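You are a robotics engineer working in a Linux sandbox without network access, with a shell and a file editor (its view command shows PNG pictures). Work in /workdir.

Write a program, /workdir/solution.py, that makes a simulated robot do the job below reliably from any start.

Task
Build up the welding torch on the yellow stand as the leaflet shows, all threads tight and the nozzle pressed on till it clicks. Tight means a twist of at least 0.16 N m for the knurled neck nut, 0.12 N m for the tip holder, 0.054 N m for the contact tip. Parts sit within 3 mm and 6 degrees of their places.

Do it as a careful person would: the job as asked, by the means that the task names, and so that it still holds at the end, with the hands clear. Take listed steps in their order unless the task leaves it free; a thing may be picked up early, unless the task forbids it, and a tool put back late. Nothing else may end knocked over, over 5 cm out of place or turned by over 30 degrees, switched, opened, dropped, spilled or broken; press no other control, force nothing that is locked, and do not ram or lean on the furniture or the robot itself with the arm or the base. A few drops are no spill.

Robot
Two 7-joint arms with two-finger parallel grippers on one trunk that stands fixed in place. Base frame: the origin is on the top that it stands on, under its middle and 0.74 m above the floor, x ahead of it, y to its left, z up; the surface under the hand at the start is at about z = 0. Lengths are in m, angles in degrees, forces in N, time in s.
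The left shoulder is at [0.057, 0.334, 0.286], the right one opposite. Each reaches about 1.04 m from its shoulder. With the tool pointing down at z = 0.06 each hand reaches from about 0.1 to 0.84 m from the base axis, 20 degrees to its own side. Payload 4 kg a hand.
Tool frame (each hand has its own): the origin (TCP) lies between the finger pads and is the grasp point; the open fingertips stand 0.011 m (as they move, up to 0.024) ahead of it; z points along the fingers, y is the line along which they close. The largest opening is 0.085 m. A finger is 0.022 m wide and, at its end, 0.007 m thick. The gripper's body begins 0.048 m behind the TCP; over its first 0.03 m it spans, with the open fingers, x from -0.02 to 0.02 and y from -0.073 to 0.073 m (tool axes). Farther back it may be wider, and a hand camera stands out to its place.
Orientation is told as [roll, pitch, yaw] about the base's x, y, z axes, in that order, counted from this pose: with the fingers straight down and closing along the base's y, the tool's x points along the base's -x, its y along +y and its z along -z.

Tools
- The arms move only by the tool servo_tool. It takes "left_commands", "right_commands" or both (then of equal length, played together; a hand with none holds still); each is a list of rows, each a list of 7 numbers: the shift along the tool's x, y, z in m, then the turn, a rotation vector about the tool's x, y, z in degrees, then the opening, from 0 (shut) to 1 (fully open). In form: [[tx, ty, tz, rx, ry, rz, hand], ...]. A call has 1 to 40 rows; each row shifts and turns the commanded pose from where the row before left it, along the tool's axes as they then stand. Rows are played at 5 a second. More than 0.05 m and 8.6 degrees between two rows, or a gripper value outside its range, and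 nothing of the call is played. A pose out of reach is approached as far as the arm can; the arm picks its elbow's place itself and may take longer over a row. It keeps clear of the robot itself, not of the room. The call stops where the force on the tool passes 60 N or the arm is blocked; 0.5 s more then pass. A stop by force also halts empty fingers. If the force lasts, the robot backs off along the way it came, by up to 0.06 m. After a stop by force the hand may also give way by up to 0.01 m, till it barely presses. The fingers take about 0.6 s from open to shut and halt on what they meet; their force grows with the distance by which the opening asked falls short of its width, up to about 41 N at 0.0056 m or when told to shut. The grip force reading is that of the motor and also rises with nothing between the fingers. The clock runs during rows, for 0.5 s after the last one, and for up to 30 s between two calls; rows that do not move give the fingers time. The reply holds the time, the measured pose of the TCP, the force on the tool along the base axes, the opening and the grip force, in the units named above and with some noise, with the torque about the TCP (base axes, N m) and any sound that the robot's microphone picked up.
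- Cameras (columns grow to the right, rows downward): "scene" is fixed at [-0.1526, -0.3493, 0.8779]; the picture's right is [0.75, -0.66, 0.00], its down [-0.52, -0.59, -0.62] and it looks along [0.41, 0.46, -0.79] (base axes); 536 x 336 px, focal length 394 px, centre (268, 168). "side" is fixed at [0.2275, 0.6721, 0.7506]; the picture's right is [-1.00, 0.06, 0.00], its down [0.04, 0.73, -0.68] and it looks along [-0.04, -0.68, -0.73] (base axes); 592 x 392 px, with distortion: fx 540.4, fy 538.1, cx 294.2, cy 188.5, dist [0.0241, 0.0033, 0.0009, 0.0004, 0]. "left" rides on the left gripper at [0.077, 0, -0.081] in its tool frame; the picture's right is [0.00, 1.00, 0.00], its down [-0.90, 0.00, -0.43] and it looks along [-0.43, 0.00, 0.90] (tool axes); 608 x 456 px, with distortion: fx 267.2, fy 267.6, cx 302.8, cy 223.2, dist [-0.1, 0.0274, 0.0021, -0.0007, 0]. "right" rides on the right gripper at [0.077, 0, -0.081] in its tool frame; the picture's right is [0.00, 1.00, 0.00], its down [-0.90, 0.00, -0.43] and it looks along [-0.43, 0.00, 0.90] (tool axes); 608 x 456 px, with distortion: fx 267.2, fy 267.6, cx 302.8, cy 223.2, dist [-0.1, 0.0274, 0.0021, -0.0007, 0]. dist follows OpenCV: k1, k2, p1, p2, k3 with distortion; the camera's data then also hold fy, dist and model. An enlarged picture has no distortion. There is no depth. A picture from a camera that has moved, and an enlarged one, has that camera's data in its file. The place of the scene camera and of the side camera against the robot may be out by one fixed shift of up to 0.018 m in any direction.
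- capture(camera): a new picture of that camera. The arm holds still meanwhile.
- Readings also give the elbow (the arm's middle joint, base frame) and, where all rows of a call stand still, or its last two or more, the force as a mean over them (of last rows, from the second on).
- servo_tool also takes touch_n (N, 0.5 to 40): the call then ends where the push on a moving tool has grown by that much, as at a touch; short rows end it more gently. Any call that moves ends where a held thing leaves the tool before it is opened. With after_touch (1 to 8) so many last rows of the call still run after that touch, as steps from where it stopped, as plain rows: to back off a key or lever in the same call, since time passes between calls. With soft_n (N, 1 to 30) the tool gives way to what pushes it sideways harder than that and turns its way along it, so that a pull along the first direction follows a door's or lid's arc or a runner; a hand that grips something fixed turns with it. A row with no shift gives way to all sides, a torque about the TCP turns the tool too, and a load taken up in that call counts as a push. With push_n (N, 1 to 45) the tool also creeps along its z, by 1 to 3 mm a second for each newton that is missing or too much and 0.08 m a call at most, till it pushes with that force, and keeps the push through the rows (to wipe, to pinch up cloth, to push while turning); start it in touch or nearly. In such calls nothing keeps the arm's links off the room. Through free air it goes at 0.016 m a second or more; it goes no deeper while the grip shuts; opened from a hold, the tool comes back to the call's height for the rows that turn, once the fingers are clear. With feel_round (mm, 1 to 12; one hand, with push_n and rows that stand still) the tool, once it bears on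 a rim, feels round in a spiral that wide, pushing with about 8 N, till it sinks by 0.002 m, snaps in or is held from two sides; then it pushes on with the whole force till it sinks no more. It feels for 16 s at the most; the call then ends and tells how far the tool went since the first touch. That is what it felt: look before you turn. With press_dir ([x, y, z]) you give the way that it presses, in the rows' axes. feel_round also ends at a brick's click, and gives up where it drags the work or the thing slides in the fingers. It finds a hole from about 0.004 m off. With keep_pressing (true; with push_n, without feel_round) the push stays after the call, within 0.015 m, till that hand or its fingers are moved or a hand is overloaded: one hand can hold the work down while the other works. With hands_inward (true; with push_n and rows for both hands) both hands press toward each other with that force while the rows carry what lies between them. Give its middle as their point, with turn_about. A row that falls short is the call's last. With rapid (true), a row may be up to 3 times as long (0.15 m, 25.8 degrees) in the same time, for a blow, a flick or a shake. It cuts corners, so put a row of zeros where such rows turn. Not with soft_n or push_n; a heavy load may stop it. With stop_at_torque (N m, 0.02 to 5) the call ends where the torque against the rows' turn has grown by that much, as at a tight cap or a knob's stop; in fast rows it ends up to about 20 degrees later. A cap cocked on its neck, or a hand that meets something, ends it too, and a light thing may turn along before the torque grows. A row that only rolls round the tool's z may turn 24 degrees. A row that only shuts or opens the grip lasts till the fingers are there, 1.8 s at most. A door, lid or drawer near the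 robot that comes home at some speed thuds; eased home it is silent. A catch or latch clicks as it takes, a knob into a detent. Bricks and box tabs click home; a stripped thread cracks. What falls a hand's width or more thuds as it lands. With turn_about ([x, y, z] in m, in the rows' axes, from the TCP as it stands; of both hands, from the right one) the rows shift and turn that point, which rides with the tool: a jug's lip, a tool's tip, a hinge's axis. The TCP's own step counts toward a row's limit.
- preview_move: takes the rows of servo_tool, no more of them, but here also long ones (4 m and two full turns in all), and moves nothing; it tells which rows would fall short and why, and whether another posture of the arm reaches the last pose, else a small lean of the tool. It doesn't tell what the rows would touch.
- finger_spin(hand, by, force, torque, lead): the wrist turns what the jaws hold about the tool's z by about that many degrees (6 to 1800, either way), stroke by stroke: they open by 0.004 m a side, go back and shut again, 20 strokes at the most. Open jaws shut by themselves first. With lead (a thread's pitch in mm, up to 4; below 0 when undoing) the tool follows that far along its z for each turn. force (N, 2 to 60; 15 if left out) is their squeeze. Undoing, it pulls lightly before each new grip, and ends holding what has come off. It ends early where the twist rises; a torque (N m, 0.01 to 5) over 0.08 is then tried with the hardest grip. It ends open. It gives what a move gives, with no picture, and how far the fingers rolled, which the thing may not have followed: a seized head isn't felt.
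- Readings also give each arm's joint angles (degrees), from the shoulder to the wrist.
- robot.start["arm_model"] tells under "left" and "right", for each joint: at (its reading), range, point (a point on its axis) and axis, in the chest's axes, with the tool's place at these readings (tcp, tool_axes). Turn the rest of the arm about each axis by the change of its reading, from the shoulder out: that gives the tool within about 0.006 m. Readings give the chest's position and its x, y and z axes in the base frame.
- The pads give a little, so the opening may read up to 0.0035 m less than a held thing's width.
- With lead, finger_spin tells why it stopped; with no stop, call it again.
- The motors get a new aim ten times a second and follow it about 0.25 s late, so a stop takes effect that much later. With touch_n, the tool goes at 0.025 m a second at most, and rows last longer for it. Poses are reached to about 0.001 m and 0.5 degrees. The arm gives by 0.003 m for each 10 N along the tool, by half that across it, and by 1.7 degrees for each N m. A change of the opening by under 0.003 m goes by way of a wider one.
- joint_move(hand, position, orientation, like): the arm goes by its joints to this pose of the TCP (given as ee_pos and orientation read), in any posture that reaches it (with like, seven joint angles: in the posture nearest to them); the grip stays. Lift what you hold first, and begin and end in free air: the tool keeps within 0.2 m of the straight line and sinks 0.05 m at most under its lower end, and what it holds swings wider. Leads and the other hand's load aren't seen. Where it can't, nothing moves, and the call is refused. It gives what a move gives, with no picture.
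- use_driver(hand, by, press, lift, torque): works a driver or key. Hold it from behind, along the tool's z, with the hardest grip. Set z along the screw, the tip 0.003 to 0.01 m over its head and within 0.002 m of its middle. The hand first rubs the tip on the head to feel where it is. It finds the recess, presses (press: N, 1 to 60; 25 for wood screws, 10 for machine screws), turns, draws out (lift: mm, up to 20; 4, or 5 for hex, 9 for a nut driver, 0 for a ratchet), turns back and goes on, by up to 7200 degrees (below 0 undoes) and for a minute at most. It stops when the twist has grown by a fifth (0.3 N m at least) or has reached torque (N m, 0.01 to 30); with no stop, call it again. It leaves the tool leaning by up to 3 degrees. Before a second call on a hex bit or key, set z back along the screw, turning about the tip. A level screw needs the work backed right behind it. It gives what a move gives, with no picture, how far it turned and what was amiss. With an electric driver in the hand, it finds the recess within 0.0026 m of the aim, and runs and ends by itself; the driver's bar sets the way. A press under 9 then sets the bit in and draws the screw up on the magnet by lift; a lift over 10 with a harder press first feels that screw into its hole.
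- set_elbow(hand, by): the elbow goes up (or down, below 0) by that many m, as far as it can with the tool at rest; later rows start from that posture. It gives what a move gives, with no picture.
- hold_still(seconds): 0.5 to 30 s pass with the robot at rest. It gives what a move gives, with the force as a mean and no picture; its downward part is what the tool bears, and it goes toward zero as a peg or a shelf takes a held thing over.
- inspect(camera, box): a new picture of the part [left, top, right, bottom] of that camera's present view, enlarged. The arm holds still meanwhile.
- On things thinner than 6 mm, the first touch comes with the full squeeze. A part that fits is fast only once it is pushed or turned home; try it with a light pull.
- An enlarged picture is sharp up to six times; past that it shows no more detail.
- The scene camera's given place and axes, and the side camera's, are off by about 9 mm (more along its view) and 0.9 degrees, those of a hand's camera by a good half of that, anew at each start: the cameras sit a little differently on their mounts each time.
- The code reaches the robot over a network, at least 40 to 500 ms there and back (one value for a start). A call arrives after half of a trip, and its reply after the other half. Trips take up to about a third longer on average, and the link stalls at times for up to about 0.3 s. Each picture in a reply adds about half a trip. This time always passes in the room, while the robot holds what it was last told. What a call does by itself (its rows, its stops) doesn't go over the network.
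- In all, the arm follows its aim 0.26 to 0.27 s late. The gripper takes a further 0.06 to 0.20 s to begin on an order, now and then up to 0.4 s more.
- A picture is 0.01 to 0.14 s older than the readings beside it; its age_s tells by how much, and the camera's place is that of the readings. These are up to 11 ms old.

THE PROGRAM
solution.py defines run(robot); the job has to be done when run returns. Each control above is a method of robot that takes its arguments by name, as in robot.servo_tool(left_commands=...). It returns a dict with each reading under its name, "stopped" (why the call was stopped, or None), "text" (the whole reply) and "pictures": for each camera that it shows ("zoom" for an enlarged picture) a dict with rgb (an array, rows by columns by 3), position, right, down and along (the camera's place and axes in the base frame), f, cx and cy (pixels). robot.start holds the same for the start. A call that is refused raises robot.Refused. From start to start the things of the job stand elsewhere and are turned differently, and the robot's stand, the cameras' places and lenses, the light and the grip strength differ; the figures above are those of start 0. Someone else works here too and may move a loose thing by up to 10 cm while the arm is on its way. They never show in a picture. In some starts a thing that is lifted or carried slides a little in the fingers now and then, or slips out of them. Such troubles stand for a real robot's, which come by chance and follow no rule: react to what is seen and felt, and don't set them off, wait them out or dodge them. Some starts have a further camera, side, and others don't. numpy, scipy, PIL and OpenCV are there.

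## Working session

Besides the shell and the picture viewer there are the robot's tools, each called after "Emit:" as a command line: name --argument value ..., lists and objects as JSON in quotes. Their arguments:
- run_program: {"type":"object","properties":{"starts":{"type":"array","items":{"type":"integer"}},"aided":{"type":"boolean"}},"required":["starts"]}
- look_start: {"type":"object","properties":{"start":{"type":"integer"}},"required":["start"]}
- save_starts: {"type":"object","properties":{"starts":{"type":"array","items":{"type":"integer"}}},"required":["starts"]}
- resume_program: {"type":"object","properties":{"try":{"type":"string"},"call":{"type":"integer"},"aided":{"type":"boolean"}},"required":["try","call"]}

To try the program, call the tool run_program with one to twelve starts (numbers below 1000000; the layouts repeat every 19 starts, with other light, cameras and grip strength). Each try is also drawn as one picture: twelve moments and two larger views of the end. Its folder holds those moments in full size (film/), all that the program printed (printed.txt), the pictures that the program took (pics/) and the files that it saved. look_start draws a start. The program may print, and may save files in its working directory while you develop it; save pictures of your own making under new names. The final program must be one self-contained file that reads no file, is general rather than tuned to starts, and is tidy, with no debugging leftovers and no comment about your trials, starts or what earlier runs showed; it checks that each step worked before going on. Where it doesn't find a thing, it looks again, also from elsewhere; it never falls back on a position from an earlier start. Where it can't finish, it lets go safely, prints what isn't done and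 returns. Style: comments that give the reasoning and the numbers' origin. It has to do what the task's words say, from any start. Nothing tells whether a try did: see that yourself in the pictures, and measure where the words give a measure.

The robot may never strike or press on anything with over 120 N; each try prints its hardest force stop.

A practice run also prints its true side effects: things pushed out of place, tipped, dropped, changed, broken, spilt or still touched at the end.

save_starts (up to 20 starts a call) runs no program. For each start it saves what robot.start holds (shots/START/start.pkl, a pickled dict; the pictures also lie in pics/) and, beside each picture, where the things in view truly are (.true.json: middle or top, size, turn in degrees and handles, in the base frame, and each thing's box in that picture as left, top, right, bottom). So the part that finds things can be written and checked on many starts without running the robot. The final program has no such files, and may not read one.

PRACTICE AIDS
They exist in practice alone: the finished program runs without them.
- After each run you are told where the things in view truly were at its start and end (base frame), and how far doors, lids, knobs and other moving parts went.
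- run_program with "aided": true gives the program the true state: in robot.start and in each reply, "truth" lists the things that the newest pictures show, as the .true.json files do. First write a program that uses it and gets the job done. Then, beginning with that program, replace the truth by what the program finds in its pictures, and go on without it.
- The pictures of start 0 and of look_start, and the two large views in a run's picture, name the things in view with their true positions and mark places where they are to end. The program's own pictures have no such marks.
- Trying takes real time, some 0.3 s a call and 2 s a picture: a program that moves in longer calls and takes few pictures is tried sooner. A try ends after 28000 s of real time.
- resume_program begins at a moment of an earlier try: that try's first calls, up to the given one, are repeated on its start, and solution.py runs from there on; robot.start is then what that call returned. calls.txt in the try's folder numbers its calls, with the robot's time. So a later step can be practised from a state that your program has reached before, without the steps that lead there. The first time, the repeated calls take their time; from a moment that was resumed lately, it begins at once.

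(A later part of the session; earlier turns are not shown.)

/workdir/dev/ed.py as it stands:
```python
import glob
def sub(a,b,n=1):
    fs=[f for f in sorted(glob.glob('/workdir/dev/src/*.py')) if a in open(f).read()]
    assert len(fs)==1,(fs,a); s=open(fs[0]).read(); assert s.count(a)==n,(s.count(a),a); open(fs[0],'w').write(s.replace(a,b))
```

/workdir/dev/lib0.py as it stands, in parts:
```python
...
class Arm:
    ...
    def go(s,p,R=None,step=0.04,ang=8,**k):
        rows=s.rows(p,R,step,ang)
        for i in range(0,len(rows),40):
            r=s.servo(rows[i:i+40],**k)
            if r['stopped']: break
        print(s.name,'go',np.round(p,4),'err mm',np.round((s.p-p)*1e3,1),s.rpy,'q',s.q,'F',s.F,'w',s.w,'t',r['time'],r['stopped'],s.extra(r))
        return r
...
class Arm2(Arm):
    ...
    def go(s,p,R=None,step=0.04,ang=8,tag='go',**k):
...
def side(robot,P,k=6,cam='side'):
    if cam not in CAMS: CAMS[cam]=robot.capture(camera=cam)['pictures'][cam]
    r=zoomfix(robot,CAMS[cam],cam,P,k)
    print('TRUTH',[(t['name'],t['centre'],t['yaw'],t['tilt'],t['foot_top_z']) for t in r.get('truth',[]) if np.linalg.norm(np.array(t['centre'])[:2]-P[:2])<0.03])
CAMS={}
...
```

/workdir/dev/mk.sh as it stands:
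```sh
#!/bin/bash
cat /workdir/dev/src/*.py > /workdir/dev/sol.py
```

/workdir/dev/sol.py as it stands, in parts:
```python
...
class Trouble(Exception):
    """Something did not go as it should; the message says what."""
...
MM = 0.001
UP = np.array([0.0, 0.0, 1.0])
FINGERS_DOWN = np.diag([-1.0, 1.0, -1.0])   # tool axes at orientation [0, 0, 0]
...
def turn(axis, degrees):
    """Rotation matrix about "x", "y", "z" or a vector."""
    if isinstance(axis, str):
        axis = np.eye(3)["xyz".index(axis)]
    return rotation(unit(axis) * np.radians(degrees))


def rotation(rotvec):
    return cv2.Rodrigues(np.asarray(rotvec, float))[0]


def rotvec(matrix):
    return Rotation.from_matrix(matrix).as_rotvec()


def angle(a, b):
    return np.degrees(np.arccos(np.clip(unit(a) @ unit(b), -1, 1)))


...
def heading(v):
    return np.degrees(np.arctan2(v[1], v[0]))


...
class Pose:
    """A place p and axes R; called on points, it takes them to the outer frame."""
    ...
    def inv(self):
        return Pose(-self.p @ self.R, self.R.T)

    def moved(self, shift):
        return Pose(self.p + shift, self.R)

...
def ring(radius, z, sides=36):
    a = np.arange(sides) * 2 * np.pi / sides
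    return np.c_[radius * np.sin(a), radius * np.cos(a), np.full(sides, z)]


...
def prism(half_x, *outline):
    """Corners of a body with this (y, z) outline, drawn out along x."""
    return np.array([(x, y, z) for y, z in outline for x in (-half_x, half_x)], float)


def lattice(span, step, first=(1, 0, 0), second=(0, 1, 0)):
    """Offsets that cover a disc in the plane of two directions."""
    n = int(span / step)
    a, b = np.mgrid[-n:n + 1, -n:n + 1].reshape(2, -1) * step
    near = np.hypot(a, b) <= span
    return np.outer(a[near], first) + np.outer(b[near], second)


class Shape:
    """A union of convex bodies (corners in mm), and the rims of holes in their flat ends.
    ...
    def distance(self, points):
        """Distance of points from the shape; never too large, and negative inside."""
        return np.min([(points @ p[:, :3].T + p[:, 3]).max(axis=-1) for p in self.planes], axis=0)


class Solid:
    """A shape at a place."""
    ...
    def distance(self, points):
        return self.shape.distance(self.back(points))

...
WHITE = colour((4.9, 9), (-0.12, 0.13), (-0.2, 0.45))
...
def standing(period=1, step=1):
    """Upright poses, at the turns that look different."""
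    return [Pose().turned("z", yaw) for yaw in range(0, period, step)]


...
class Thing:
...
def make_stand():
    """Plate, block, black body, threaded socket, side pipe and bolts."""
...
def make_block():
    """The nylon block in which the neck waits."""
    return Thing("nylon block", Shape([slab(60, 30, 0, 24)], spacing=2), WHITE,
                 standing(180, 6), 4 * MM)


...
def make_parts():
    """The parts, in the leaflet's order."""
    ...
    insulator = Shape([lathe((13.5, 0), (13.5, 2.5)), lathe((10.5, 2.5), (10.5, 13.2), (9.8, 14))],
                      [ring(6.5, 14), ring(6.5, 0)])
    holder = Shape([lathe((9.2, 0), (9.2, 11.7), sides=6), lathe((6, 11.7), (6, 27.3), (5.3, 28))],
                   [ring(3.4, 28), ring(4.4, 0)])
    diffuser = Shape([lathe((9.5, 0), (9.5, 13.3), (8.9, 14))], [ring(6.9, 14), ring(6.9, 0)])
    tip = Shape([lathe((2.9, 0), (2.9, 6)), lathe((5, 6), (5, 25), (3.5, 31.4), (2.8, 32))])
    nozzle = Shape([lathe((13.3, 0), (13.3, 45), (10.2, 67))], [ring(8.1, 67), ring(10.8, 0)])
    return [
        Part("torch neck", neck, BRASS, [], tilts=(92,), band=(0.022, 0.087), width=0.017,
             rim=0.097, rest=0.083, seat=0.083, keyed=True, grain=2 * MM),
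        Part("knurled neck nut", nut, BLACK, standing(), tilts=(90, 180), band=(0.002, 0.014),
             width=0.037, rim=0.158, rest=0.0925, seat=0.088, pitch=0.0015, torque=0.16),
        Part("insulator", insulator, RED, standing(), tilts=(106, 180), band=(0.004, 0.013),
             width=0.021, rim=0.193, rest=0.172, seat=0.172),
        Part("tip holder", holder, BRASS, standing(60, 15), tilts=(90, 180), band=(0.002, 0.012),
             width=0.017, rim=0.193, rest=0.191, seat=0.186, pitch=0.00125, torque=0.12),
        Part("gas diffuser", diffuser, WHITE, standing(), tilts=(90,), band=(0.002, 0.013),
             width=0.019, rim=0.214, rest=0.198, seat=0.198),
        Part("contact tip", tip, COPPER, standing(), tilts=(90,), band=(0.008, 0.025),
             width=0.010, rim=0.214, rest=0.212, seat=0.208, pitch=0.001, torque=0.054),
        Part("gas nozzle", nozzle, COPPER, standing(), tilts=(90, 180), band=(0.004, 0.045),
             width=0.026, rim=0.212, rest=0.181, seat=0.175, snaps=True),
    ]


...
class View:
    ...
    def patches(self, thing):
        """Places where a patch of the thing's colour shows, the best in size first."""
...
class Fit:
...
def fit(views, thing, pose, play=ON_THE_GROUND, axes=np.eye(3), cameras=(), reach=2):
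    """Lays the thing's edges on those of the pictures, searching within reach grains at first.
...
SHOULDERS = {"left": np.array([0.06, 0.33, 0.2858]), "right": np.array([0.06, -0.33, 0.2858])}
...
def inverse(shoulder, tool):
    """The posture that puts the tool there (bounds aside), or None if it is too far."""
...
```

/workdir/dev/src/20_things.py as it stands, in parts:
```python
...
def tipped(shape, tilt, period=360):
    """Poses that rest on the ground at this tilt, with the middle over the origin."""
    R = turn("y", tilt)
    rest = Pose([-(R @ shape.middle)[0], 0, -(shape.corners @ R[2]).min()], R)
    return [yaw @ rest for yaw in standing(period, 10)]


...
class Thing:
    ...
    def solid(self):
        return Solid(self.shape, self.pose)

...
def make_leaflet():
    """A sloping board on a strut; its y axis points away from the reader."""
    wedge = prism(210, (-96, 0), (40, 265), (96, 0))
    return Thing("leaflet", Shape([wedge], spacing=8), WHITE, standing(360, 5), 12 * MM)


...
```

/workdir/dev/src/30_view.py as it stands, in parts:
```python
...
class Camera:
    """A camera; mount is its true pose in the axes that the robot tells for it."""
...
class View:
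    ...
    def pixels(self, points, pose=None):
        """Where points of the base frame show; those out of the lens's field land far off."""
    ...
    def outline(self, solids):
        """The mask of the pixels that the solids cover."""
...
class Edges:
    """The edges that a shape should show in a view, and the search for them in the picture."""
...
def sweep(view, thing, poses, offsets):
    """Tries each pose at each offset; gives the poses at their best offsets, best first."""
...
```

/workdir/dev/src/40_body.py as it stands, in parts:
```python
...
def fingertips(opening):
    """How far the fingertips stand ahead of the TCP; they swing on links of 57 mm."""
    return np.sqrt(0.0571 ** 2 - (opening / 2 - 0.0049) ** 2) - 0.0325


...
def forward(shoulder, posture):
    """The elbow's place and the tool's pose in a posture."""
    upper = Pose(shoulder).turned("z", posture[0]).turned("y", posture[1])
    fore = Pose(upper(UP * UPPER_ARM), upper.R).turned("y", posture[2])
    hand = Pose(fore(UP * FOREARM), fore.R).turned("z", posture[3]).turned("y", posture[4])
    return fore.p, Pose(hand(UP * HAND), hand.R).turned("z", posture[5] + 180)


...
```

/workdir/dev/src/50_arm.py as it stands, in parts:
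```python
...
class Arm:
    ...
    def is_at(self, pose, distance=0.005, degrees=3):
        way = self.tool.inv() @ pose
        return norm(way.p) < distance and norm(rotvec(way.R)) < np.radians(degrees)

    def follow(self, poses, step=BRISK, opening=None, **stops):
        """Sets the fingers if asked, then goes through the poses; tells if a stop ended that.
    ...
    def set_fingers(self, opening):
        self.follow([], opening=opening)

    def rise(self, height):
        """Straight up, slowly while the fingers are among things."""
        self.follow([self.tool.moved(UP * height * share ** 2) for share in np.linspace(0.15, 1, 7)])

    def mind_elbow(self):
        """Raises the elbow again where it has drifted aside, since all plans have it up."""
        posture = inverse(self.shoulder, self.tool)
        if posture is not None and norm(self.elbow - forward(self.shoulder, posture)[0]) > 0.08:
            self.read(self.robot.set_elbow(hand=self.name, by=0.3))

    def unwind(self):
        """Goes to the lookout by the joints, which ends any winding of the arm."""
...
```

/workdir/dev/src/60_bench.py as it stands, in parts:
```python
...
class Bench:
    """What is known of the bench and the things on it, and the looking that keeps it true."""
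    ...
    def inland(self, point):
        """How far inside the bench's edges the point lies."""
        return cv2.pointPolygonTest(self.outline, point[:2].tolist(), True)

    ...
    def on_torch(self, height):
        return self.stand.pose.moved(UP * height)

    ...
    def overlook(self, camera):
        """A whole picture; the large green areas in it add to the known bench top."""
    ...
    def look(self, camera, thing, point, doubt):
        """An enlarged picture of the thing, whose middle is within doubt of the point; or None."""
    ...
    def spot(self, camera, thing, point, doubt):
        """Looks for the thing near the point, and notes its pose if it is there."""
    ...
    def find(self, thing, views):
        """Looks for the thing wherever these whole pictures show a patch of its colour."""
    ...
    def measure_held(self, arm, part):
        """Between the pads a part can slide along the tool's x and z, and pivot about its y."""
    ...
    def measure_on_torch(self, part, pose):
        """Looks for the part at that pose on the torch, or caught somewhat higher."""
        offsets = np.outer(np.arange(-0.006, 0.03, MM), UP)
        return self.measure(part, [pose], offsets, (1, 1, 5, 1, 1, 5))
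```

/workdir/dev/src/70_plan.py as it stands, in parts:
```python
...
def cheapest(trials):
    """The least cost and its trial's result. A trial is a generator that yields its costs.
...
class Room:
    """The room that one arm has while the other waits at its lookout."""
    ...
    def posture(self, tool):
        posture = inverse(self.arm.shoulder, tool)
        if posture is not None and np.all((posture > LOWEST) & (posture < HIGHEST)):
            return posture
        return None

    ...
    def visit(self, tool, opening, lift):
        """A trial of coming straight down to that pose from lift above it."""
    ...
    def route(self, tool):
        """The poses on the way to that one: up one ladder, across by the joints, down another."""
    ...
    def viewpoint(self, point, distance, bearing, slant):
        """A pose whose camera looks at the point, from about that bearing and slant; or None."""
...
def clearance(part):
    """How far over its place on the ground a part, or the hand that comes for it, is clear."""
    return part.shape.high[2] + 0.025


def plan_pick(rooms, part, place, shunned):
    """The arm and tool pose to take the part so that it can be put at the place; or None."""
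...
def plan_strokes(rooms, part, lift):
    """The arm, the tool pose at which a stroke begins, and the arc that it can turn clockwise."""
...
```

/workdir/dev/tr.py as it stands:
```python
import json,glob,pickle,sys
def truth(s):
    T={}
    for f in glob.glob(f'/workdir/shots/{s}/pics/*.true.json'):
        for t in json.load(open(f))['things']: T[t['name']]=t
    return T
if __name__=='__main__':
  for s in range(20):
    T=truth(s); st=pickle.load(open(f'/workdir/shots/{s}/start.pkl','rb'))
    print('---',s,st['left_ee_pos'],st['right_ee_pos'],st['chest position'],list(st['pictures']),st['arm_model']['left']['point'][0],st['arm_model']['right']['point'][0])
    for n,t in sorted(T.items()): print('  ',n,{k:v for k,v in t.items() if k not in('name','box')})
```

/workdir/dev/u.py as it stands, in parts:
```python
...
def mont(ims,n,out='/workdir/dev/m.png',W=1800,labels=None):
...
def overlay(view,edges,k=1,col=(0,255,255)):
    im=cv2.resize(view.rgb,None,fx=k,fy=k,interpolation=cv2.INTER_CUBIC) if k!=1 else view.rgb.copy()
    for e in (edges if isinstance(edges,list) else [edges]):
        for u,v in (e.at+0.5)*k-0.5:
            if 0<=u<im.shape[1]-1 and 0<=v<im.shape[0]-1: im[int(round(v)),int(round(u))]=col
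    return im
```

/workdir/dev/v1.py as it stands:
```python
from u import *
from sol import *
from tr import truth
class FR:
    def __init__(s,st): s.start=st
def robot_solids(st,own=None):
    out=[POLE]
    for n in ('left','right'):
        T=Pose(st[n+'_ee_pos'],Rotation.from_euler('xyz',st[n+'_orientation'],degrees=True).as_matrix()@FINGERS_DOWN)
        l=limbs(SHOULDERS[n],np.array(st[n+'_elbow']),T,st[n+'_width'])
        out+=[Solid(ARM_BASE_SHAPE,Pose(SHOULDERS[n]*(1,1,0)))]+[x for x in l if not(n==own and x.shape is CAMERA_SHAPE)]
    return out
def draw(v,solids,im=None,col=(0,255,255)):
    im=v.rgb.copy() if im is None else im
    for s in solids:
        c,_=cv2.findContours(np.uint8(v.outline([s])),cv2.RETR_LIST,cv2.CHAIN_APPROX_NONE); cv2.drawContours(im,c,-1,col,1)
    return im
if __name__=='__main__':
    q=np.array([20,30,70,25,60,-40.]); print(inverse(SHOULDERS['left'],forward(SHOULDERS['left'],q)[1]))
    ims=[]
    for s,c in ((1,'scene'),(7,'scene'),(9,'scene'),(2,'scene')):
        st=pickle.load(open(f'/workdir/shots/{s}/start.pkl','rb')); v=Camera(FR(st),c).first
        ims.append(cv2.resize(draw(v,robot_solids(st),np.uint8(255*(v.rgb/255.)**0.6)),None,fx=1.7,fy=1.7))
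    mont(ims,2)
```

```bash
cd /workdir/dev/src; cat > 80_job.py <<'EOF'

# ---------------------------------------------------------------- the job

ATTEMPTS = 6        # for each part
# The fits forgive about 1 mm, so a part that catches is tried again at offsets that far apart.
PECKS = [np.vstack([[0, 0, 0], ring(1.0, 0, 6)]) * MM,
         np.vstack([[0, 0, 0], ring(0.9, 0, 5), ring(1.8, 0, 10)]) * MM]


@dataclass
class Place:
    """Where a part can be put."""

    poses: list     # those that it may have there
    lift: float     # from how far above it comes straight down
    slack: float    # how far short of it the part may be let go


class Job:
    def __init__(self, robot):
        self.robot = robot
        self.arms = [Arm(robot, "left"), Arm(robot, "right")]
        self.bench = Bench(robot, self.arms)
        self.undone = list(self.bench.parts)
        self.shunned = []   # the arms and tool axes with which the present part went wrong

    def build(self):
        self.survey()
        for part in self.bench.parts:
            self.mount(part)
            self.undone.remove(part)
            print(f"The {part.name} is on.")

    # ------------------------------------------------------------ getting about

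    def rooms(self):
        return [Room(arm, self.bench) for arm in self.arms]

    def park(self, but=None):
        for arm in self.arms:
            lookout = forward(arm.shoulder, arm.lookout)[1]
            if arm is not but and not arm.is_at(lookout):
                arm.mind_elbow()
                arm.follow(Room(arm, self.bench).route(lookout))
                arm.unwind()

    def travel(self, arm, tool):
        if arm.is_at(tool, 0.02, 20):
            arm.go([tool], WARY)
            return
        self.park(but=arm)
        arm.mind_elbow()
        arm.go(Room(arm, self.bench).route(tool))
        arm.mind_elbow()

    # ------------------------------------------------------------ looking

    def survey(self):
        bench = self.bench
        for arm in self.arms:
            # A move by the joints may sink 0.05 m, and the leaflet is 0.265 m high.
            arm.rise(max(0.0, 0.4 - arm.tool.p[2]))
        for inward in (8, 25):
            for arm in self.arms:
                arm.lookout[0] = inward * arm.side
                arm.unwind()
            views = [bench.overlook(camera) for camera in bench.cameras]
            if bench.find(bench.leaflet, views) and bench.find(bench.stand, views):
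                break
        else:
            raise Trouble("the stand and the leaflet are not both to be seen")
        self.calibrate()
        # Large things come first, so that no piece of one is taken for a small one.
        loose = sorted([bench.block, *bench.parts], key=lambda thing: -thing.shape.radius)
        for thing in loose:
            bench.find(thing, views)
        for thing in loose:
            if not thing.pose:
                self.search(thing, bench.stand.pose.p)

    def calibrate(self):
        """Fits the stand's place and the cameras' mounts to pictures from all round it."""
        bench, stand = self.bench, self.bench.stand

        def sightings(camera):
            view = bench.look(camera, stand, stand.middle, 0.01)
            if view:
                found = fit([view], stand, sweep(view, stand, [stand.pose], lattice(0.04, stand.grain))[0])
                if found.merit > BORNE_OUT:
                    return {view: found.pose}
            return {}

        seen = {}
        for arm in self.arms:
            seen |= sightings(arm.camera)
            room = Room(arm, bench)
            tools = [room.viewpoint(stand.middle, distance, bearing, slant) for distance, bearing, slant
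                     in ((0.24, 0, 20), (0.28, 90, 45), (0.24, 180, 20), (0.28, 270, 45))]
            for tool in sorted(filter(None, tools), key=lambda tool: room.posture(tool)[5]):
                self.travel(arm, tool)
                seen |= sightings(arm.camera)
            self.park()
        found = fit(list(seen), stand, stand.pose, cameras=bench.cameras[:2], seen_at=list(seen.values()))
        if len(seen) < 4 or found.merit < BORNE_OUT:
            raise Trouble("the pictures of the stand do not agree")
        stand.pose = found.pose
        for camera in bench.fixed:
            for view, pose in sightings(camera).items():
                fit([view], stand, stand.pose, play=np.zeros(6), cameras=[camera], seen_at=[pose])

    def search(self, thing, lost_at):
        """Looks for the thing from ever more places, beginning near where it was lost."""
        bench = self.bench
        for views in self.prospects(lost_at):
            if thing is bench.parts[0] and bench.block.pose:
                bench.refind(bench.block, views)
            if bench.find(thing, views):
                return True
            # Before the stand or the block, its colour is masked out with theirs.
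            for cover in (bench.stand, bench.block):
                if cover.pose and isinstance(thing, Part) and any(
                        bench.spot(view.camera, thing, cover.pose(UP * 0.02), 0.08) for view in views[:2]):
                    return True
        return False

    def prospects(self, near):
        """Whole pictures: as the arms stand, from the lookouts, then from all over the bench."""
        bench = self.bench
        if not all(arm.is_at(forward(arm.shoulder, arm.lookout)[1]) for arm in self.arms):
            yield [bench.overlook(camera) for camera in bench.cameras]
            self.park()
        yield [bench.overlook(camera) for camera in bench.cameras]
        points = [point for point in near * (1, 1, 0) + lattice(0.9, 0.3) if bench.inland(point) > 0]
        for point in sorted(points, key=lambda point: norm(point - near)):
            for arm in self.arms:
                tool = Room(arm, bench).viewpoint(point, 0.45, heading(arm.shoulder - point), 10)
                if tool:
                    self.travel(arm, tool)
                    yield [bench.overlook(arm.camera)]

    def look_round(self, arm, part):
        """Measures the part and its neighbours from close by; somebody may have moved them."""
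        bench, middle = self.bench, part.middle
        for thing in (bench.block, *self.undone):
            if (thing.pose and thing is not part and thing.solid.distance(middle) < 0.1
                    and arm.camera in bench.watchers(thing, thing.pose)
                    and not bench.spot(arm.camera, thing, thing.middle, NEAR)):
                bench.refind(thing, [bench.overlook(arm.camera)])
        if not (bench.spot(arm.camera, part, middle, NEAR) or self.search(part, middle)):
            raise Trouble("it is nowhere to be seen")

    # ------------------------------------------------------------ taking and putting

    def mount(self, part):
        """Brings the part to the torch and makes it fast; after a mishap it begins again."""
        self.shunned, lost_at = [], self.bench.stand.pose.p
        for _ in range(ATTEMPTS):
            if not (part.pose or self.search(part, lost_at)):
                raise Trouble(f"the {part.name} is nowhere to be seen")
            try:
                if not self.is_on(part):
                    self.move(part)
                if self.is_on(part):
                    self.fasten(part)
                    return
            except Trouble as trouble:
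                print(f"The {part.name}: {trouble}.")
                lost_at = min((arm.tool.p for arm in self.arms), key=lambda p: p[2])
                self.let_go(part)
                self.find_on_torch(part)
        raise Trouble(f"the {part.name} is not on after {ATTEMPTS} attempts")

    def torch_place(self, part):
        top = max(thing.solid.high[2] for thing in self.bench.torch() if thing is not part)
        poses = [self.bench.on_torch(part.rest).turned("z", yaw)
                 for yaw in range(0, 360, 180 if part.keyed else 15)]
        return Place(poses, top - part.rest + 0.028, min(2.5 * MM, (part.rim - part.rest) / 2))

    def bench_place(self, part, tilt):
        """Free spots in easy reach, where the part can stand or lie while the grip is changed."""
        solids = self.bench.solids(but=part)

        def freedom(point):
            room = min(self.bench.inland(point), *(solid.distance(point + UP * 0.005) for solid in solids))
            return min(room, 0.12) - 0.1 * norm(point - (0.45, 0, 0))

        spots = sorted(lattice(0.35, 0.07) + (0.45, 0, 0), key=freedom)[-3:]
        rests = tipped(part.shape, tilt)[::2]
        return Place([rest.moved(spot) for spot in spots for rest in rests], clearance(part), 0.01)

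    def is_on(self, part):
        return (part in self.bench.torch() and angle(part.pose.axis, UP) < 6
                and part.seat - 0.003 < part.pose.p[2] < part.rest + 0.003)

    def find_on_torch(self, part):
        """A part that left the fingers over the torch may well have stayed on it."""
        was_there = part in self.bench.torch()
        if was_there or not part.pose:
            pose = part.pose if was_there else self.bench.on_torch(part.rest)
            part.pose = self.bench.measure_on_torch(part, pose)
            if not part.pose:
                self.park()
                part.pose = self.bench.measure_on_torch(part, pose)

    def move(self, part):
        """Takes the part to the torch or, if no grip allows that, to where one will."""
        torch = self.torch_place(part)
        places = [torch, self.bench_place(part, 0), self.bench_place(part, part.tilts[0])]
        arm, place = self.take(part, places)
        if place is torch:
            self.set_on(arm, part, torch)
        else:
            self.set_down(arm, part, [place])

    def take(self, part, places):
        """Picks the part up in a grip that suits the first of the places for which there is one."""
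        measured = part in self.bench.torch()
        for _ in range(5):
            rooms = self.rooms()
            for place in places:
                if choice := plan_pick(rooms, part, place, self.shunned):
                    break
            else:
                raise Trouble("no hand can get at it")
            arm, tool = choice
            above = tool.moved(UP * clearance(part))
            ready = measured and (arm.is_at(above, 0.03, 35) or part in self.bench.torch())
            self.travel(arm, above)
            if ready:
                break
            self.look_round(arm, part)
            measured = True
        self.shunned.append((arm, tool.R))
        arm.go([tool.moved(UP * 3 * MM)], WARY, opening=part.width + GAPE, touch_n=4)
        arm.go([tool], FEELING, touch_n=4)
        arm.set_fingers(0)
        if abs(arm.width - part.width) > 3.5 * MM:
            raise Trouble(f"the fingers closed to {arm.width / MM:.0f} mm, which is not its width")
        # Closing has centred it between the pads.
        held = arm.tool.inv() @ part.pose
        arm.load = Solid(part.shape, held.moved(held(part.shape.middle) * (0, -1, 0)))
        lift = places[0].lift if part in self.bench.torch() else clearance(part)
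        part.pose = None
        arm.rise(lift)
        return arm, place

    def carry(self, arm, part, place):
        """Carries the part to above the place; gives the pose that it will have there, or None."""
        room, grip = Room(arm, self.bench), arm.load.pose.inv()
        roll = 0 if part.keyed else 90 - heading(grip.R[:, 1])
        for short in (0, place.slack):
            tools = [(pose.turned("z", roll) @ grip).moved(UP * short) for pose in place.poses]
            tool = cheapest(room.visit(tool, part.width + GAPE, place.lift) for tool in tools)[1]
            if tool:
                self.travel(arm, tool.moved(UP * place.lift))
                return (tool @ arm.load.pose).moved(-UP * short)
        return None

    def aim(self, arm, part, place):
        """Carries the part there and measures it in the fingers, in which it may have slid."""
        if not self.carry(arm, part, place):
            return None
        self.bench.measure_held(arm, part)
        return self.carry(arm, part, place)

    def release(self, arm, part, lift):
        part.pose, arm.load = arm.tool @ arm.load.pose, None
        arm.set_fingers(part.width + GAPE)
        arm.rise(lift)

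    def set_down(self, arm, part, places):
        for place in places:
            if goal := self.aim(arm, part, place):
                tool = goal @ arm.load.pose.inv()
                if not arm.follow([tool.moved(UP * place.slack)], WARY, touch_n=4):
                    arm.follow([tool.moved(-UP * 3 * MM)], FEELING, touch_n=2.5)
                self.release(arm, part, place.lift)
                return
        raise Trouble(f"there is no place to set the {part.name} down")

    def set_on(self, arm, part, torch):
        for pecks in PECKS:
            goal = self.aim(arm, part, torch)
            if not goal:
                raise Trouble("it has slid too far in the fingers")
            start = arm.tool.p[2]
            if self.feel_down(arm, part, goal, torch.slack, pecks):
                self.release(arm, part, torch.lift)
                self.find_on_torch(part)
                if not self.is_on(part):
                    raise Trouble("it did not stay in its place")
                return
            arm.rise(start - arm.tool.p[2])
        raise Trouble("it catches on its way down")

    @staticmethod
    def feel_down(arm, part, goal, slack, pecks):
        """Lowers the part by touch; where it catches, it is lifted and tried a little aside."""
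        def tool_for(shift, foot):
            return goal.moved(shift + UP * (foot - goal.p[2])) @ arm.load.pose.inv()

        foot, shifts = part.rim + 3 * MM, list(pecks)
        if arm.follow([tool_for(0, foot + 5 * MM)], WARY, touch_n=3):
            return False
        while shifts:
            shift, caught = shifts.pop(0), foot
            above = tool_for(shift, caught + 2.5 * MM)
            arm.follow([arm.tool.moved(UP * (above.p[2] - arm.tool.p[2])), above], FEELING)
            arm.follow([tool_for(shift, part.rest - 2 * MM)], FEELING, touch_n=2.5)
            foot = arm.tool(arm.load.pose.p)[2]
            if foot < part.rest + slack:
                return True
            if foot < caught - 5 * MM:   # past one narrow place, and caught at the next
                shifts = list(shift + pecks[1:])
        return False

    def let_go(self, part):
        """Gets the hands empty and clear, wherever a mishap has left them."""
        for arm in self.arms:
            if not arm.load and arm.opening == 0:
                arm.set_fingers(max(arm.width, part.width) + GAPE)
            rungs = Room(arm, self.bench).headroom(arm.tool)
            arm.rise(min(rungs, max(0.0, 0.3 - arm.tool.p[2])))
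            if arm.load:
                self.set_down(arm, part, [self.bench_place(part, tilt) for tilt in (0, *part.tilts)])

    # ------------------------------------------------------------ making fast

    def fasten(self, part):
        """Screws or presses the part home, and checks in pictures that it has got there."""
        if part.pitch or part.snaps:
            height = min(part.pose.p[2], part.rest)
            part.pose = Pose(self.bench.on_torch(height).p).turned("z", heading(part.pose.R[:, 0]))
            if part.pitch:
                self.screw(part)
            else:
                self.press(part)
            self.find_on_torch(part)
        if not self.is_on(part) or abs(part.pose.p[2] - part.seat) > 2 * MM:
            raise Trouble("it is not down on its seat")

    def screw(self, part):
        """Turns the part clockwise, stroke by stroke, till it resists twice in the same place."""
        lift = self.torch_place(part).lift + part.shape.high[2]
        choice = plan_strokes(self.rooms(), part, lift)
        if not choice:
            raise Trouble("no hand has room to turn it")
        arm, first, arc = choice
        axis, gape = Pose(part.pose.p), part.width + GAPE
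        thread = (part.pose.p[2] - part.seat) / part.pitch * 360
        turned = along = stops = 0

        def tools(angles, advance):
            """The tool's poses at those angles along the arc; advance 1 follows the thread."""
            sunk = np.minimum(turned + advance * (angles - along), thread) * part.pitch / 360
            return [axis.moved(-UP * depth).turned("z", -a) @ axis.inv() @ first
                    for a, depth in zip(angles, sunk)]

        self.travel(arm, first.moved(UP * lift))
        arm.go([first.moved(UP * 3 * MM)], WARY, opening=gape, touch_n=4)
        while stops < 2:
            if turned > (part.rest - part.seat) / part.pitch * 360 + 1000:
                raise Trouble("it turns without coming tight")
            back = along if arc - along > 30 else along % 60 * part.flats
            arm.go(tools(np.r_[np.arange(along, back, -8), back], 0))
            along = back
            arm.mind_elbow()
            arm.go(tools(np.array([along]), 0))
            # The seat is hard and a stop comes late, so the last half turn is done slowly.
            slow_from = np.clip(along + thread - 180 - turned, along, along if stops else arc)
            angles = np.r_[np.arange(along, slow_from, 8), np.arange(slow_from, arc, 2.5), arc]
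            # A fifth more than the task asks covers the friction of the free thread.
            stopped = arm.follow(tools(angles, 1), opening=0, stop_at_torque=1.2 * part.torque)
            if abs(arm.width - part.width) > 3.5 * MM:
                raise Trouble("it is no longer between the fingers")
            gain = (heading(first.R[:, 1]) - heading(arm.tool.R[:, 1]) - along + 20) % 360 - 20
            turned, along = turned + gain, along + gain
            stops = stopped * (stops + 1 if gain < 20 else 1)
            arm.set_fingers(gape)
        part.pose = Pose(self.bench.on_torch(part.seat).p, part.pose.R).turned("z", -along)
        arm.go(tools(np.r_[np.arange(along, 0, -8), 0], 0))
        arm.rise(lift)

    def press(self, part):
        """Presses on the part's rim with the fingertips; it clicks home at about 11 N."""
        opening, lift = 0.01, 0.03
        top = part.pose.moved(UP * (part.shape.high[2] + fingertips(opening) + 0.006))

        def trial(room, yaw):
            tool = yield from room.visit(top.turned("z", yaw) @ Pose(R=FINGERS_DOWN), opening, lift)
            return room.arm, tool

        choice = cheapest(trial(room, yaw) for room in self.rooms() for yaw in range(0, 360, 15))[1]
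        if not choice:
            raise Trouble("no hand has room to press it")
        arm, tool = choice
        self.travel(arm, tool.moved(UP * lift))
        arm.go([tool], WARY, opening=opening, touch_n=4)
        arm.follow([tool.moved(-UP * 0.028)], FEELING, touch_n=18)
        clicked = arm.heard
        arm.rise(lift + 0.02)
        arm.set_fingers(WIDEST)
        if not clicked and part.pose.p[2] > part.seat + 1.5 * MM:
            raise Trouble("it did not click")


def run(robot):
    job = Job(robot)
    try:
        job.build()
        job.park()
        print("The torch is built up.")
    except (Trouble, robot.Refused) as trouble:
        print(f"Giving up: {trouble}.")
        print("Not done:", ", ".join(part.name for part in job.undone) or "clearing the hands")
EOF
cd ..; python3 - <<'EOF'
from ed import sub
sub('''    def ladder(self, tool):''','''    def headroom(self, tool):
        """How far the arm reaches straight up from that pose."""
        heights = np.arange(0, 0.3, 0.02)
        return next((h for h in heights if self.posture(tool.moved(UP * (h + 0.02))) is None), 0.3)

    def ladder(self, tool):''')
sub('''    def watchers(self''','''    def refind(self, thing, views):
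        """Like find, but what is not found is still kept clear of where it was."""
        before = thing.pose
        if not self.find(thing, views):
            thing.pose = before

    def watchers(self''')
EOF
./mk.sh; cat > v4.py <<'EOF'
from v1 import *
leaf=make_leaflet(); ims=[]
for s,c in ((0,'scene'),(2,'scene'),(12,'scene'),(16,'scene'),(17,'scene'),(9,'scene')):
    st=pickle.load(open(f'/workdir/shots/{s}/start.pkl','rb')); T=truth(s)['leaflet']
    v=Camera(FR(st),c).first; v.screens=robot_solids(st)
    P=Pose(np.array(T['centre'])*(1,1,0)).turned('z',T['yaw'])
    f=fit([v],leaf,P); print(s,f.support,f.tint,(f.pose.p-P.p)*1e3)
    k=3; u,w=np.int32(v.pixels(f.pose(leaf.shape.middle))*k)
    ims.append(overlay(v,Edges(v,Shape([b/MM for b in leaf.shape.bodies],spacing=1),f.pose),k)[max(0,w-300):w+330,max(0,u-300):u+300])
mont(ims,3,W=1800)
EOF
python3 v4.py
```

```text
0 0.5032589719659494 0.7694651741293532 [8.5969 6.5537 0.    ]
2 0.6247777922890527 0.748859083783313 [-2.7772  1.235   0.    ]
12 0.4790391452017556 0.665424610051993 [ 5.3872 -8.8609  0.    ]
16 0.44391720500412174 0.5519637462235649 [ -1.1808 -11.9577   0.    ]
17 0.395560633114735 0.7207213158068565 [-17.5872 -11.7622   0.    ]
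9 0.6333510694723784 0.7347630423912439 [-14.2319  10.3822   0.    ]
```

View /workdir/dev/m.png

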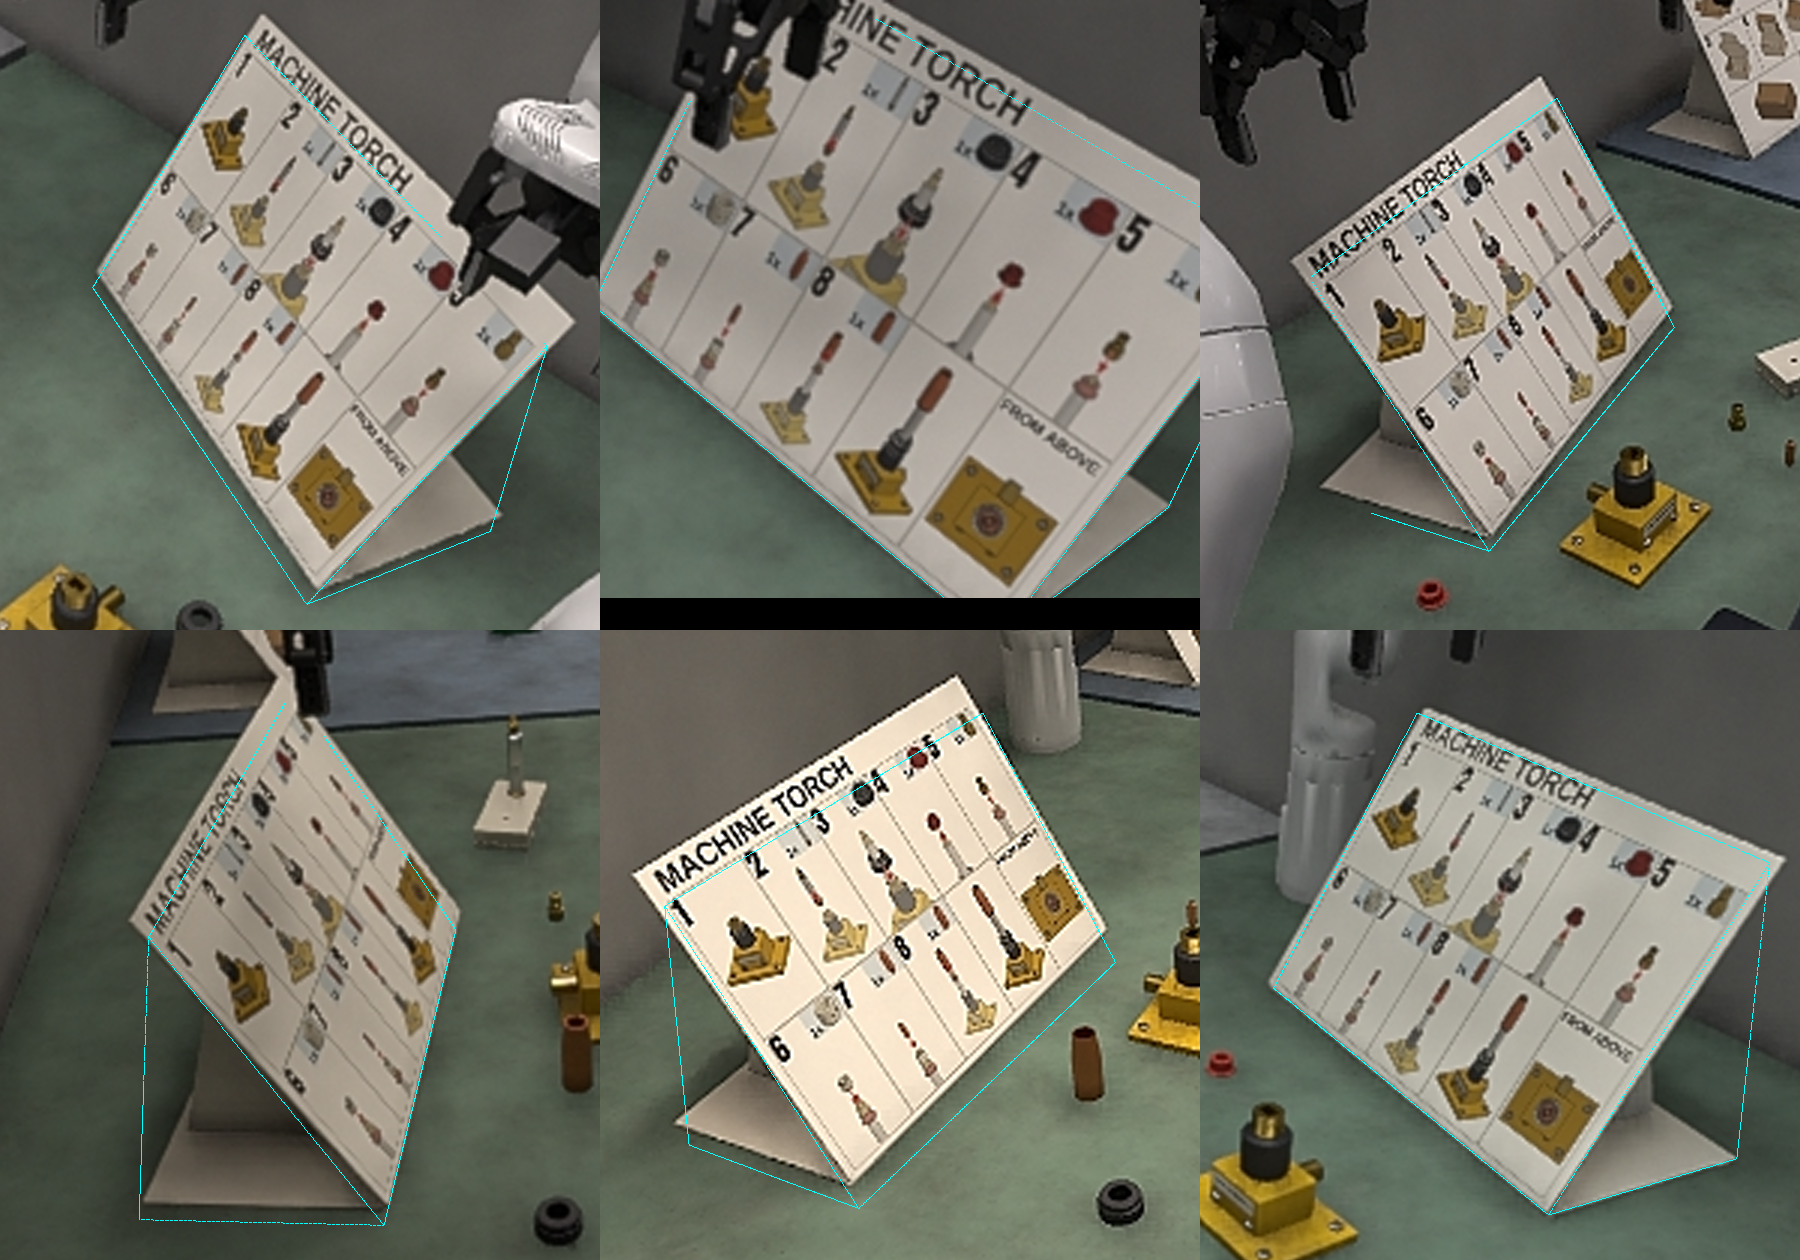

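```bash
cd /workdir/dev; cat > v4.py <<'EOF'
from v1 import *
leaf=make_leaflet(); V=[]
for s in range(19):
  for c in ('scene',):
    st=pickle.load(open(f'/workdir/shots/{s}/start.pkl','rb')); T=truth(s)['leaflet']
    v=Camera(FR(st),c).first; v.screens=[x for x in robot_solids(st) if v.outline([x]).any()]
    V.append((v,Pose(np.array(T['centre'])*(1,1,0)).turned('z',T['yaw'])))
def mk(ty,th,fy,by):
    leaf.shape=Shape([prism(210,(fy,0),(by,0),(by,th),(fy,th)),prism(210,(fy,0),(fy,th),(ty,265),(ty+3,263))],spacing=8)
def ev(*a,show=False):
    mk(*a); R=[];ims=[]
    for v,P in V:
        f=fit([v],leaf,sweep(v,leaf,[P],lattice(0.04,0.004))[0]); R.append([f.support,*(P.inv()(f.pose.p)[:2]*1e3)])
        k=2; u,w=np.int32(v.pixels(f.pose(leaf.shape.middle))*k)
        if show: ims.append(overlay(v,Edges(v,Shape([b/MM for b in leaf.shape.bodies],spacing=1),f.pose),k)[max(0,w-200):w+220,max(0,u-200):u+200])
    print(a,np.mean(R,0),np.min(R,0)[0])
    if show: mont(ims[:12],4)
if __name__=='__main__':
  for a in ((44,4,-96,96),(52,4,-96,96),(60,4,-96,96),(52,8,-96,96),(52,6,-93,96),(52,6,-96,90)): ev(*a)
EOF
time python3 v4.py
```

```text
(44, 4, -96, 96) [0.7543 0.4967 4.5823] 0.6840387357221654
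(52, 4, -96, 96) [0.8178 0.2173 4.7631] 0.7215591764120854
(60, 4, -96, 96) [0.8066 0.0456 4.2128] 0.7096863895193186
(52, 8, -96, 96) [ 0.7536 -0.2034  5.0872] 0.6388634183584724
(52, 6, -93, 96) [0.7526 0.2123 1.8117] 0.6681371026884381
(52, 6, -96, 90) [0.7739 0.4177 4.8019] 0.6809621187167235
real	0m4.805s
user	0m4.585s
sys	0m0.232s
```

```bash
cd /workdir/dev; python3 -c "
from v4 import *
for a in ((55,4,-96,96),(55,3,-96,96),(58,4,-93,96),(60,4,-91,96),(58,2,-93,96),(58,4,-93,100)): ev(*a)
ev(57,3,-94,96,show=True)
"
```

```text
(55, 4, -96, 96) [0.8227 0.1433 4.4444] 0.7095553487057389
(55, 3, -96, 96) [0.837  0.2154 4.4753] 0.7110895733053116
(58, 4, -93, 96) [0.82   0.1128 1.4504] 0.6970237125041824
(60, 4, -91, 96) [ 0.8189  0.1302 -0.5492] 0.6998222885945475
(58, 2, -93, 96) [0.8434 0.2295 1.596 ] 0.7160247196444989
(58, 4, -93, 100) [0.8236 0.163  1.4424] 0.7133623418215101
(57, 3, -94, 96) [0.8349 0.1889 2.482 ] 0.7137084346491951
```

```bash
cd /workdir/dev; python3 - <<'EOF'
from ed import sub
sub('''    """A sloping board on a strut; its y axis points away from the reader."""
    wedge = prism(210, (-96, 0), (40, 265), (96, 0))
    return Thing("leaflet", Shape([wedge], spacing=8), WHITE, standing(360, 5), 12 * MM)''','''    """A sloping board on a flat foot; its y axis points away from the reader."""
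    bodies = [prism(210, (-92, 0), (-92, 2.5), (59, 265), (62, 263)),
              prism(210, (-92, 0), (-92, 2.5), (96, 2.5), (96, 0))]
    return Thing("leaflet", Shape(bodies, spacing=8), WHITE, standing(360, 5), 10 * MM)''')
EOF
./mk.sh; cat > v5.py <<'EOF'
from v1 import *
out={}
for s in range(19):
    st=pickle.load(open(f'/workdir/shots/{s}/start.pkl','rb')); stand=make_stand()
    v=Camera(FR(st),'scene').first; v.screens=robot_solids(st)
    p=min(v.patches(stand),key=lambda x:x[0])[1]
    f=max((fit([v],stand,x) for x in sweep(v,stand,stand.rests,p*(1,1,0)+lattice(0.09,0.004))[:2]),key=lambda f:f.merit)
    out[s]=(f.pose.p.round(4).tolist(),round(heading(f.pose.R[:,0])/90)*90); print(s,out[s],round(f.support,2),round(f.tint,2))
out[2]=([0.4397,-0.1098,0],0); out[0]=([0.2020,-0.0335,0],-90)
json.dump(out,open('stands.json','w'))
EOF
python3 v5.py
cat > fake.py <<'EOF'
"""Kinematic stand-in for the robot with perfect vision: tests plans and logic."""
import sys,time
from u import *
import sol
from sol import *
from tr import truth
STANDS=json.load(open('/workdir/dev/stands.json'))
def rpy(R): return Rotation.from_matrix(R@FINGERS_DOWN).as_euler('xyz',degrees=True)
class Fake:
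    class Refused(Exception): pass
    def __init__(s,k,edit=None):
        s.start=st=pickle.load(open(f'/workdir/shots/{k}/start.pkl','rb')); s.t=0; s.calls=0;s.pics=0
        T={**truth(k+19),**truth(k)}; p,y=STANDS[str(k)]
        s.parts={p.name:p for p in make_parts()}
        s.true={'stand':Pose(p).turned('z',y)}
        for n,t in T.items():
            c=np.array(t['centre'])
            if t['tilt']>45: s.true[n]=Pose(c*(1,1,0)).turned('z',{9:122,10:60}[k])@tipped(s.parts[n].shape,90)[0]
            else: s.true[n]=Pose([*c[:2],t['foot_top_z'][0]]).turned('z',t['yaw'])
        if 'nylon block' not in s.true:
            N=s.true['torch neck']; s.true['nylon block']=min((N@Pose((d,0,-0.01)) for d in(-.03,.03)),key=lambda P:norm(P.p-p))
        if edit: edit(s)
        s.tool={n:Pose(st[n+'_ee_pos'],FINGERS_DOWN) for n in('left','right')}; s.w={'left':.085,'right':.085}; s.held={}; s.turn={}
    def reply(s,stopped=None,**k):
        r={'stopped':stopped,**k}; s.calls+=1
        for n,T in s.tool.items():
            q=inverse(SHOULDERS[n],T); assert q is not None,'out of reach'
            r|={n+'_ee_pos':T.p,n+'_orientation':rpy(T.R),n+'_width':s.w[n],n+'_elbow':forward(SHOULDERS[n],q)[0]}
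        return r
    def hold_still(s,seconds): s.t+=seconds; return s.reply()
    def joint_move(s,hand,position,orientation,like):
        s.tool[hand]=Pose(position,Rotation.from_euler('xyz',orientation,degrees=True).as_matrix()@FINGERS_DOWN); s.t+=3; return s.reply()
    def servo_tool(s,left_commands=None,right_commands=None,touch_n=None,stop_at_torque=None):
        n='left' if left_commands else 'right'; s.t+=0.8; S=s.true['stand'].p
        for row in left_commands or right_commands:
            row=np.array(row); assert norm(row[:3])<=0.05 and norm(row[3:6])<=8.6 and 0<=row[6]<=1
            s.t+=0.2; old=s.tool[n]; T=s.tool[n]=old@Pose(row[:3],rotation(np.radians(row[3:6]))); w=row[6]*.085
            if abs(w-s.w[n])>0.001 and not (w==0 and n in s.held): s.t+=0.6
            if w>0:
                s.w[n]=w; s.held.pop(n,None)
                if touch_n and touch_n>15 and T.p[2]<0.266: s.true['gas nozzle']=Pose(S+UP*0.175); return s.reply('touch',heard='snap')
            elif n not in s.held:
                s.w[n]=0
                d={m:Solid(p.shape,s.true[m]).distance(T([[x,0,z] for x in(-.01,0,.01) for z in (0,0.01,0.022)])).min() for m,p in s.parts.items()}
                c=[m for m in d if d[m]<-0.001]
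                if c: m=c[-1]; s.held[n]=(m,T.inv()@s.true[m],norm((s.true[m].p-S)[:2])<0.005); s.w[n]=s.parts[m].width
            else:
                m,L,on=s.held[n]; P=s.true[m]=T@L; p=s.parts[m]
                if on:
                    s.turn[m]=s.turn.get(m,0)-np.degrees(rotvec(T.R@old.R.T)[2])
                    if s.turn[m]>(p.rest-p.seat)/p.pitch*360: return s.reply('torque')
                elif touch_n and T.p[2]<old.p[2]:
                    under=p.rest-P.p[2] if norm((P.p-S)[:2])<0.005 else -P(p.shape.corners)[:,2].min()
                    if under>0: s.tool[n]=T.moved(UP*under); s.true[m]=s.tool[n]@L; return s.reply('touch')
        return s.reply()
def setup(k,edit=None,verbose=True):
    F=Fake(k,edit)
    def see(self,thing):
        F.pics+=1; thing.pose=F.true[thing.name]; return True
    Bench.spot=lambda self,c,thing,*a: see(self,thing)
    Bench.find=lambda self,thing,v: see(self,thing)
    def measure(self,part,*a): F.pics+=2; return F.true[part.name]
    Bench.measure=measure
    def overlook(self,c): self.outline=np.float32(F.true['stand']([[-.64,-.3,0],[.64,-.3,0],[.64,.55,0],[-.64,.55,0]])[:,:2])
    Bench.overlook=overlook
    def look(self,c,*a): F.pics+=1; F.looks=getattr(F,'looks','')+c.name[0]; return object()
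    Bench.look=look
    sol.sweep=lambda v,t,poses,o:poses
    sol.fit=lambda v,t,p,*a,**k:Fit(p,1,1,1)
    return F
def lean(part,tool):
    g=part.pose.inv()@tool; return round(np.degrees(np.arctan2(g.R[2,0],-g.R[2,2])))
_pp,_ps=sol.plan_pick,sol.plan_strokes
def pp(rooms,part,place,sh):
    t=time.time(); c=_pp(rooms,part,place,sh); t=time.time()-t
    print(f'[{part.name.split()[-1]}',f'{c[0].name[0]} {lean(part,c[1])} z{c[1].p[2]*1e3:.0f}' if c else 'NONE',f'{t:.0f}s]',end=' '); return c
def ps(rooms,part,lift):
    t=time.time(); c=_ps(rooms,part,lift); t=time.time()-t
    print(f'<{c[0].name[0]} {lean(part,c[1])} arc {c[2]} {t:.0f}s>' if c else '<NONE>',end=' '); return c
sol.plan_pick,sol.plan_strokes=pp,ps
sol.print=lambda *a: None if a[0].endswith('is on.') else print('\n  ',*a,end=' ')
if __name__=='__main__':
    for k in map(int,sys.argv[1:]):
        F=setup(k); t=time.time(); print('##',k,end=' '); sol.run(F); print(F.looks,f'sim {F.t:.0f} calls {F.calls} pics {F.pics} cpu {time.time()-t:.0f}',flush=True)
EOF
export OMP_NUM_THREADS=1 OPENBLAS_NUM_THREADS=1; timeout 550 python3 fake.py 2
```

```text
0 ([0.2091, -0.0289, 0.0], -90) 0.79 0.57
1 ([0.2279, -0.0968, 0.0], -90) 0.75 0.61
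2 ([0.4295, -0.1151, 0.0], 0) 0.74 0.61
3 ([0.193, -0.157, 0.0], -90) 0.83 0.56
4 ([0.234, -0.1263, 0.0], -90) 0.74 0.46
5 ([0.4306, -0.1119, 0.0], 0) 0.67 0.66
6 ([0.2119, -0.1478, 0.0], -90) 0.77 0.63
7 ([0.2318, -0.1309, 0.0], -90) 0.69 0.64
8 ([0.5529, -0.1259, 0.0], 0) 0.78 0.58
9 ([0.5261, -0.1063, 0.0], 0) 0.69 0.61
10 ([0.4073, -0.1033, 0.0], -180) 0.71 0.62
11 ([0.5284, -0.1101, 0.0], 0) 0.79 0.58
12 ([0.255, -0.1628, 0.0], -90) 0.76 0.62
13 ([0.4223, -0.1152, 0.0], 0) 0.69 0.63
14 ([0.515, -0.116, 0.0], 0) 0.79 0.63
15 ([0.1941, -0.0275, 0.0], -90) 0.75 0.55
16 ([0.2313, -0.1757, 0.0], -90) 0.74 0.5
17 ([0.4982, 0.0743, 0.0], -180) 0.72 0.64
18 ([0.5597, -0.0912, 0.0], 0) 0.8 0.51
## 2 [neck r 10 z82 17s] [neck r 10 z82 15s] [nut r -30 z27 9s] [nut r -40 z27 8s] <r -30 arc 270 4s> [insulator r -10 z30 1s] [insulator r -10 z30 1s] [holder r 0 z28 0s] [holder r 0 z28 0s] <r -10 arc 300 0s> [diffuser r 10 z30 2s] [diffuser r 10 z30 2s] [tip r -20 z45 4s] [tip r -20 z45 4s] <r 0 arc 270 0s> [nozzle r 10 z30 19s] [nozzle r 10 z32 17s] 
   The torch is built up. llrrrrrss sim 719 calls 211 pics 64 cpu 107
```

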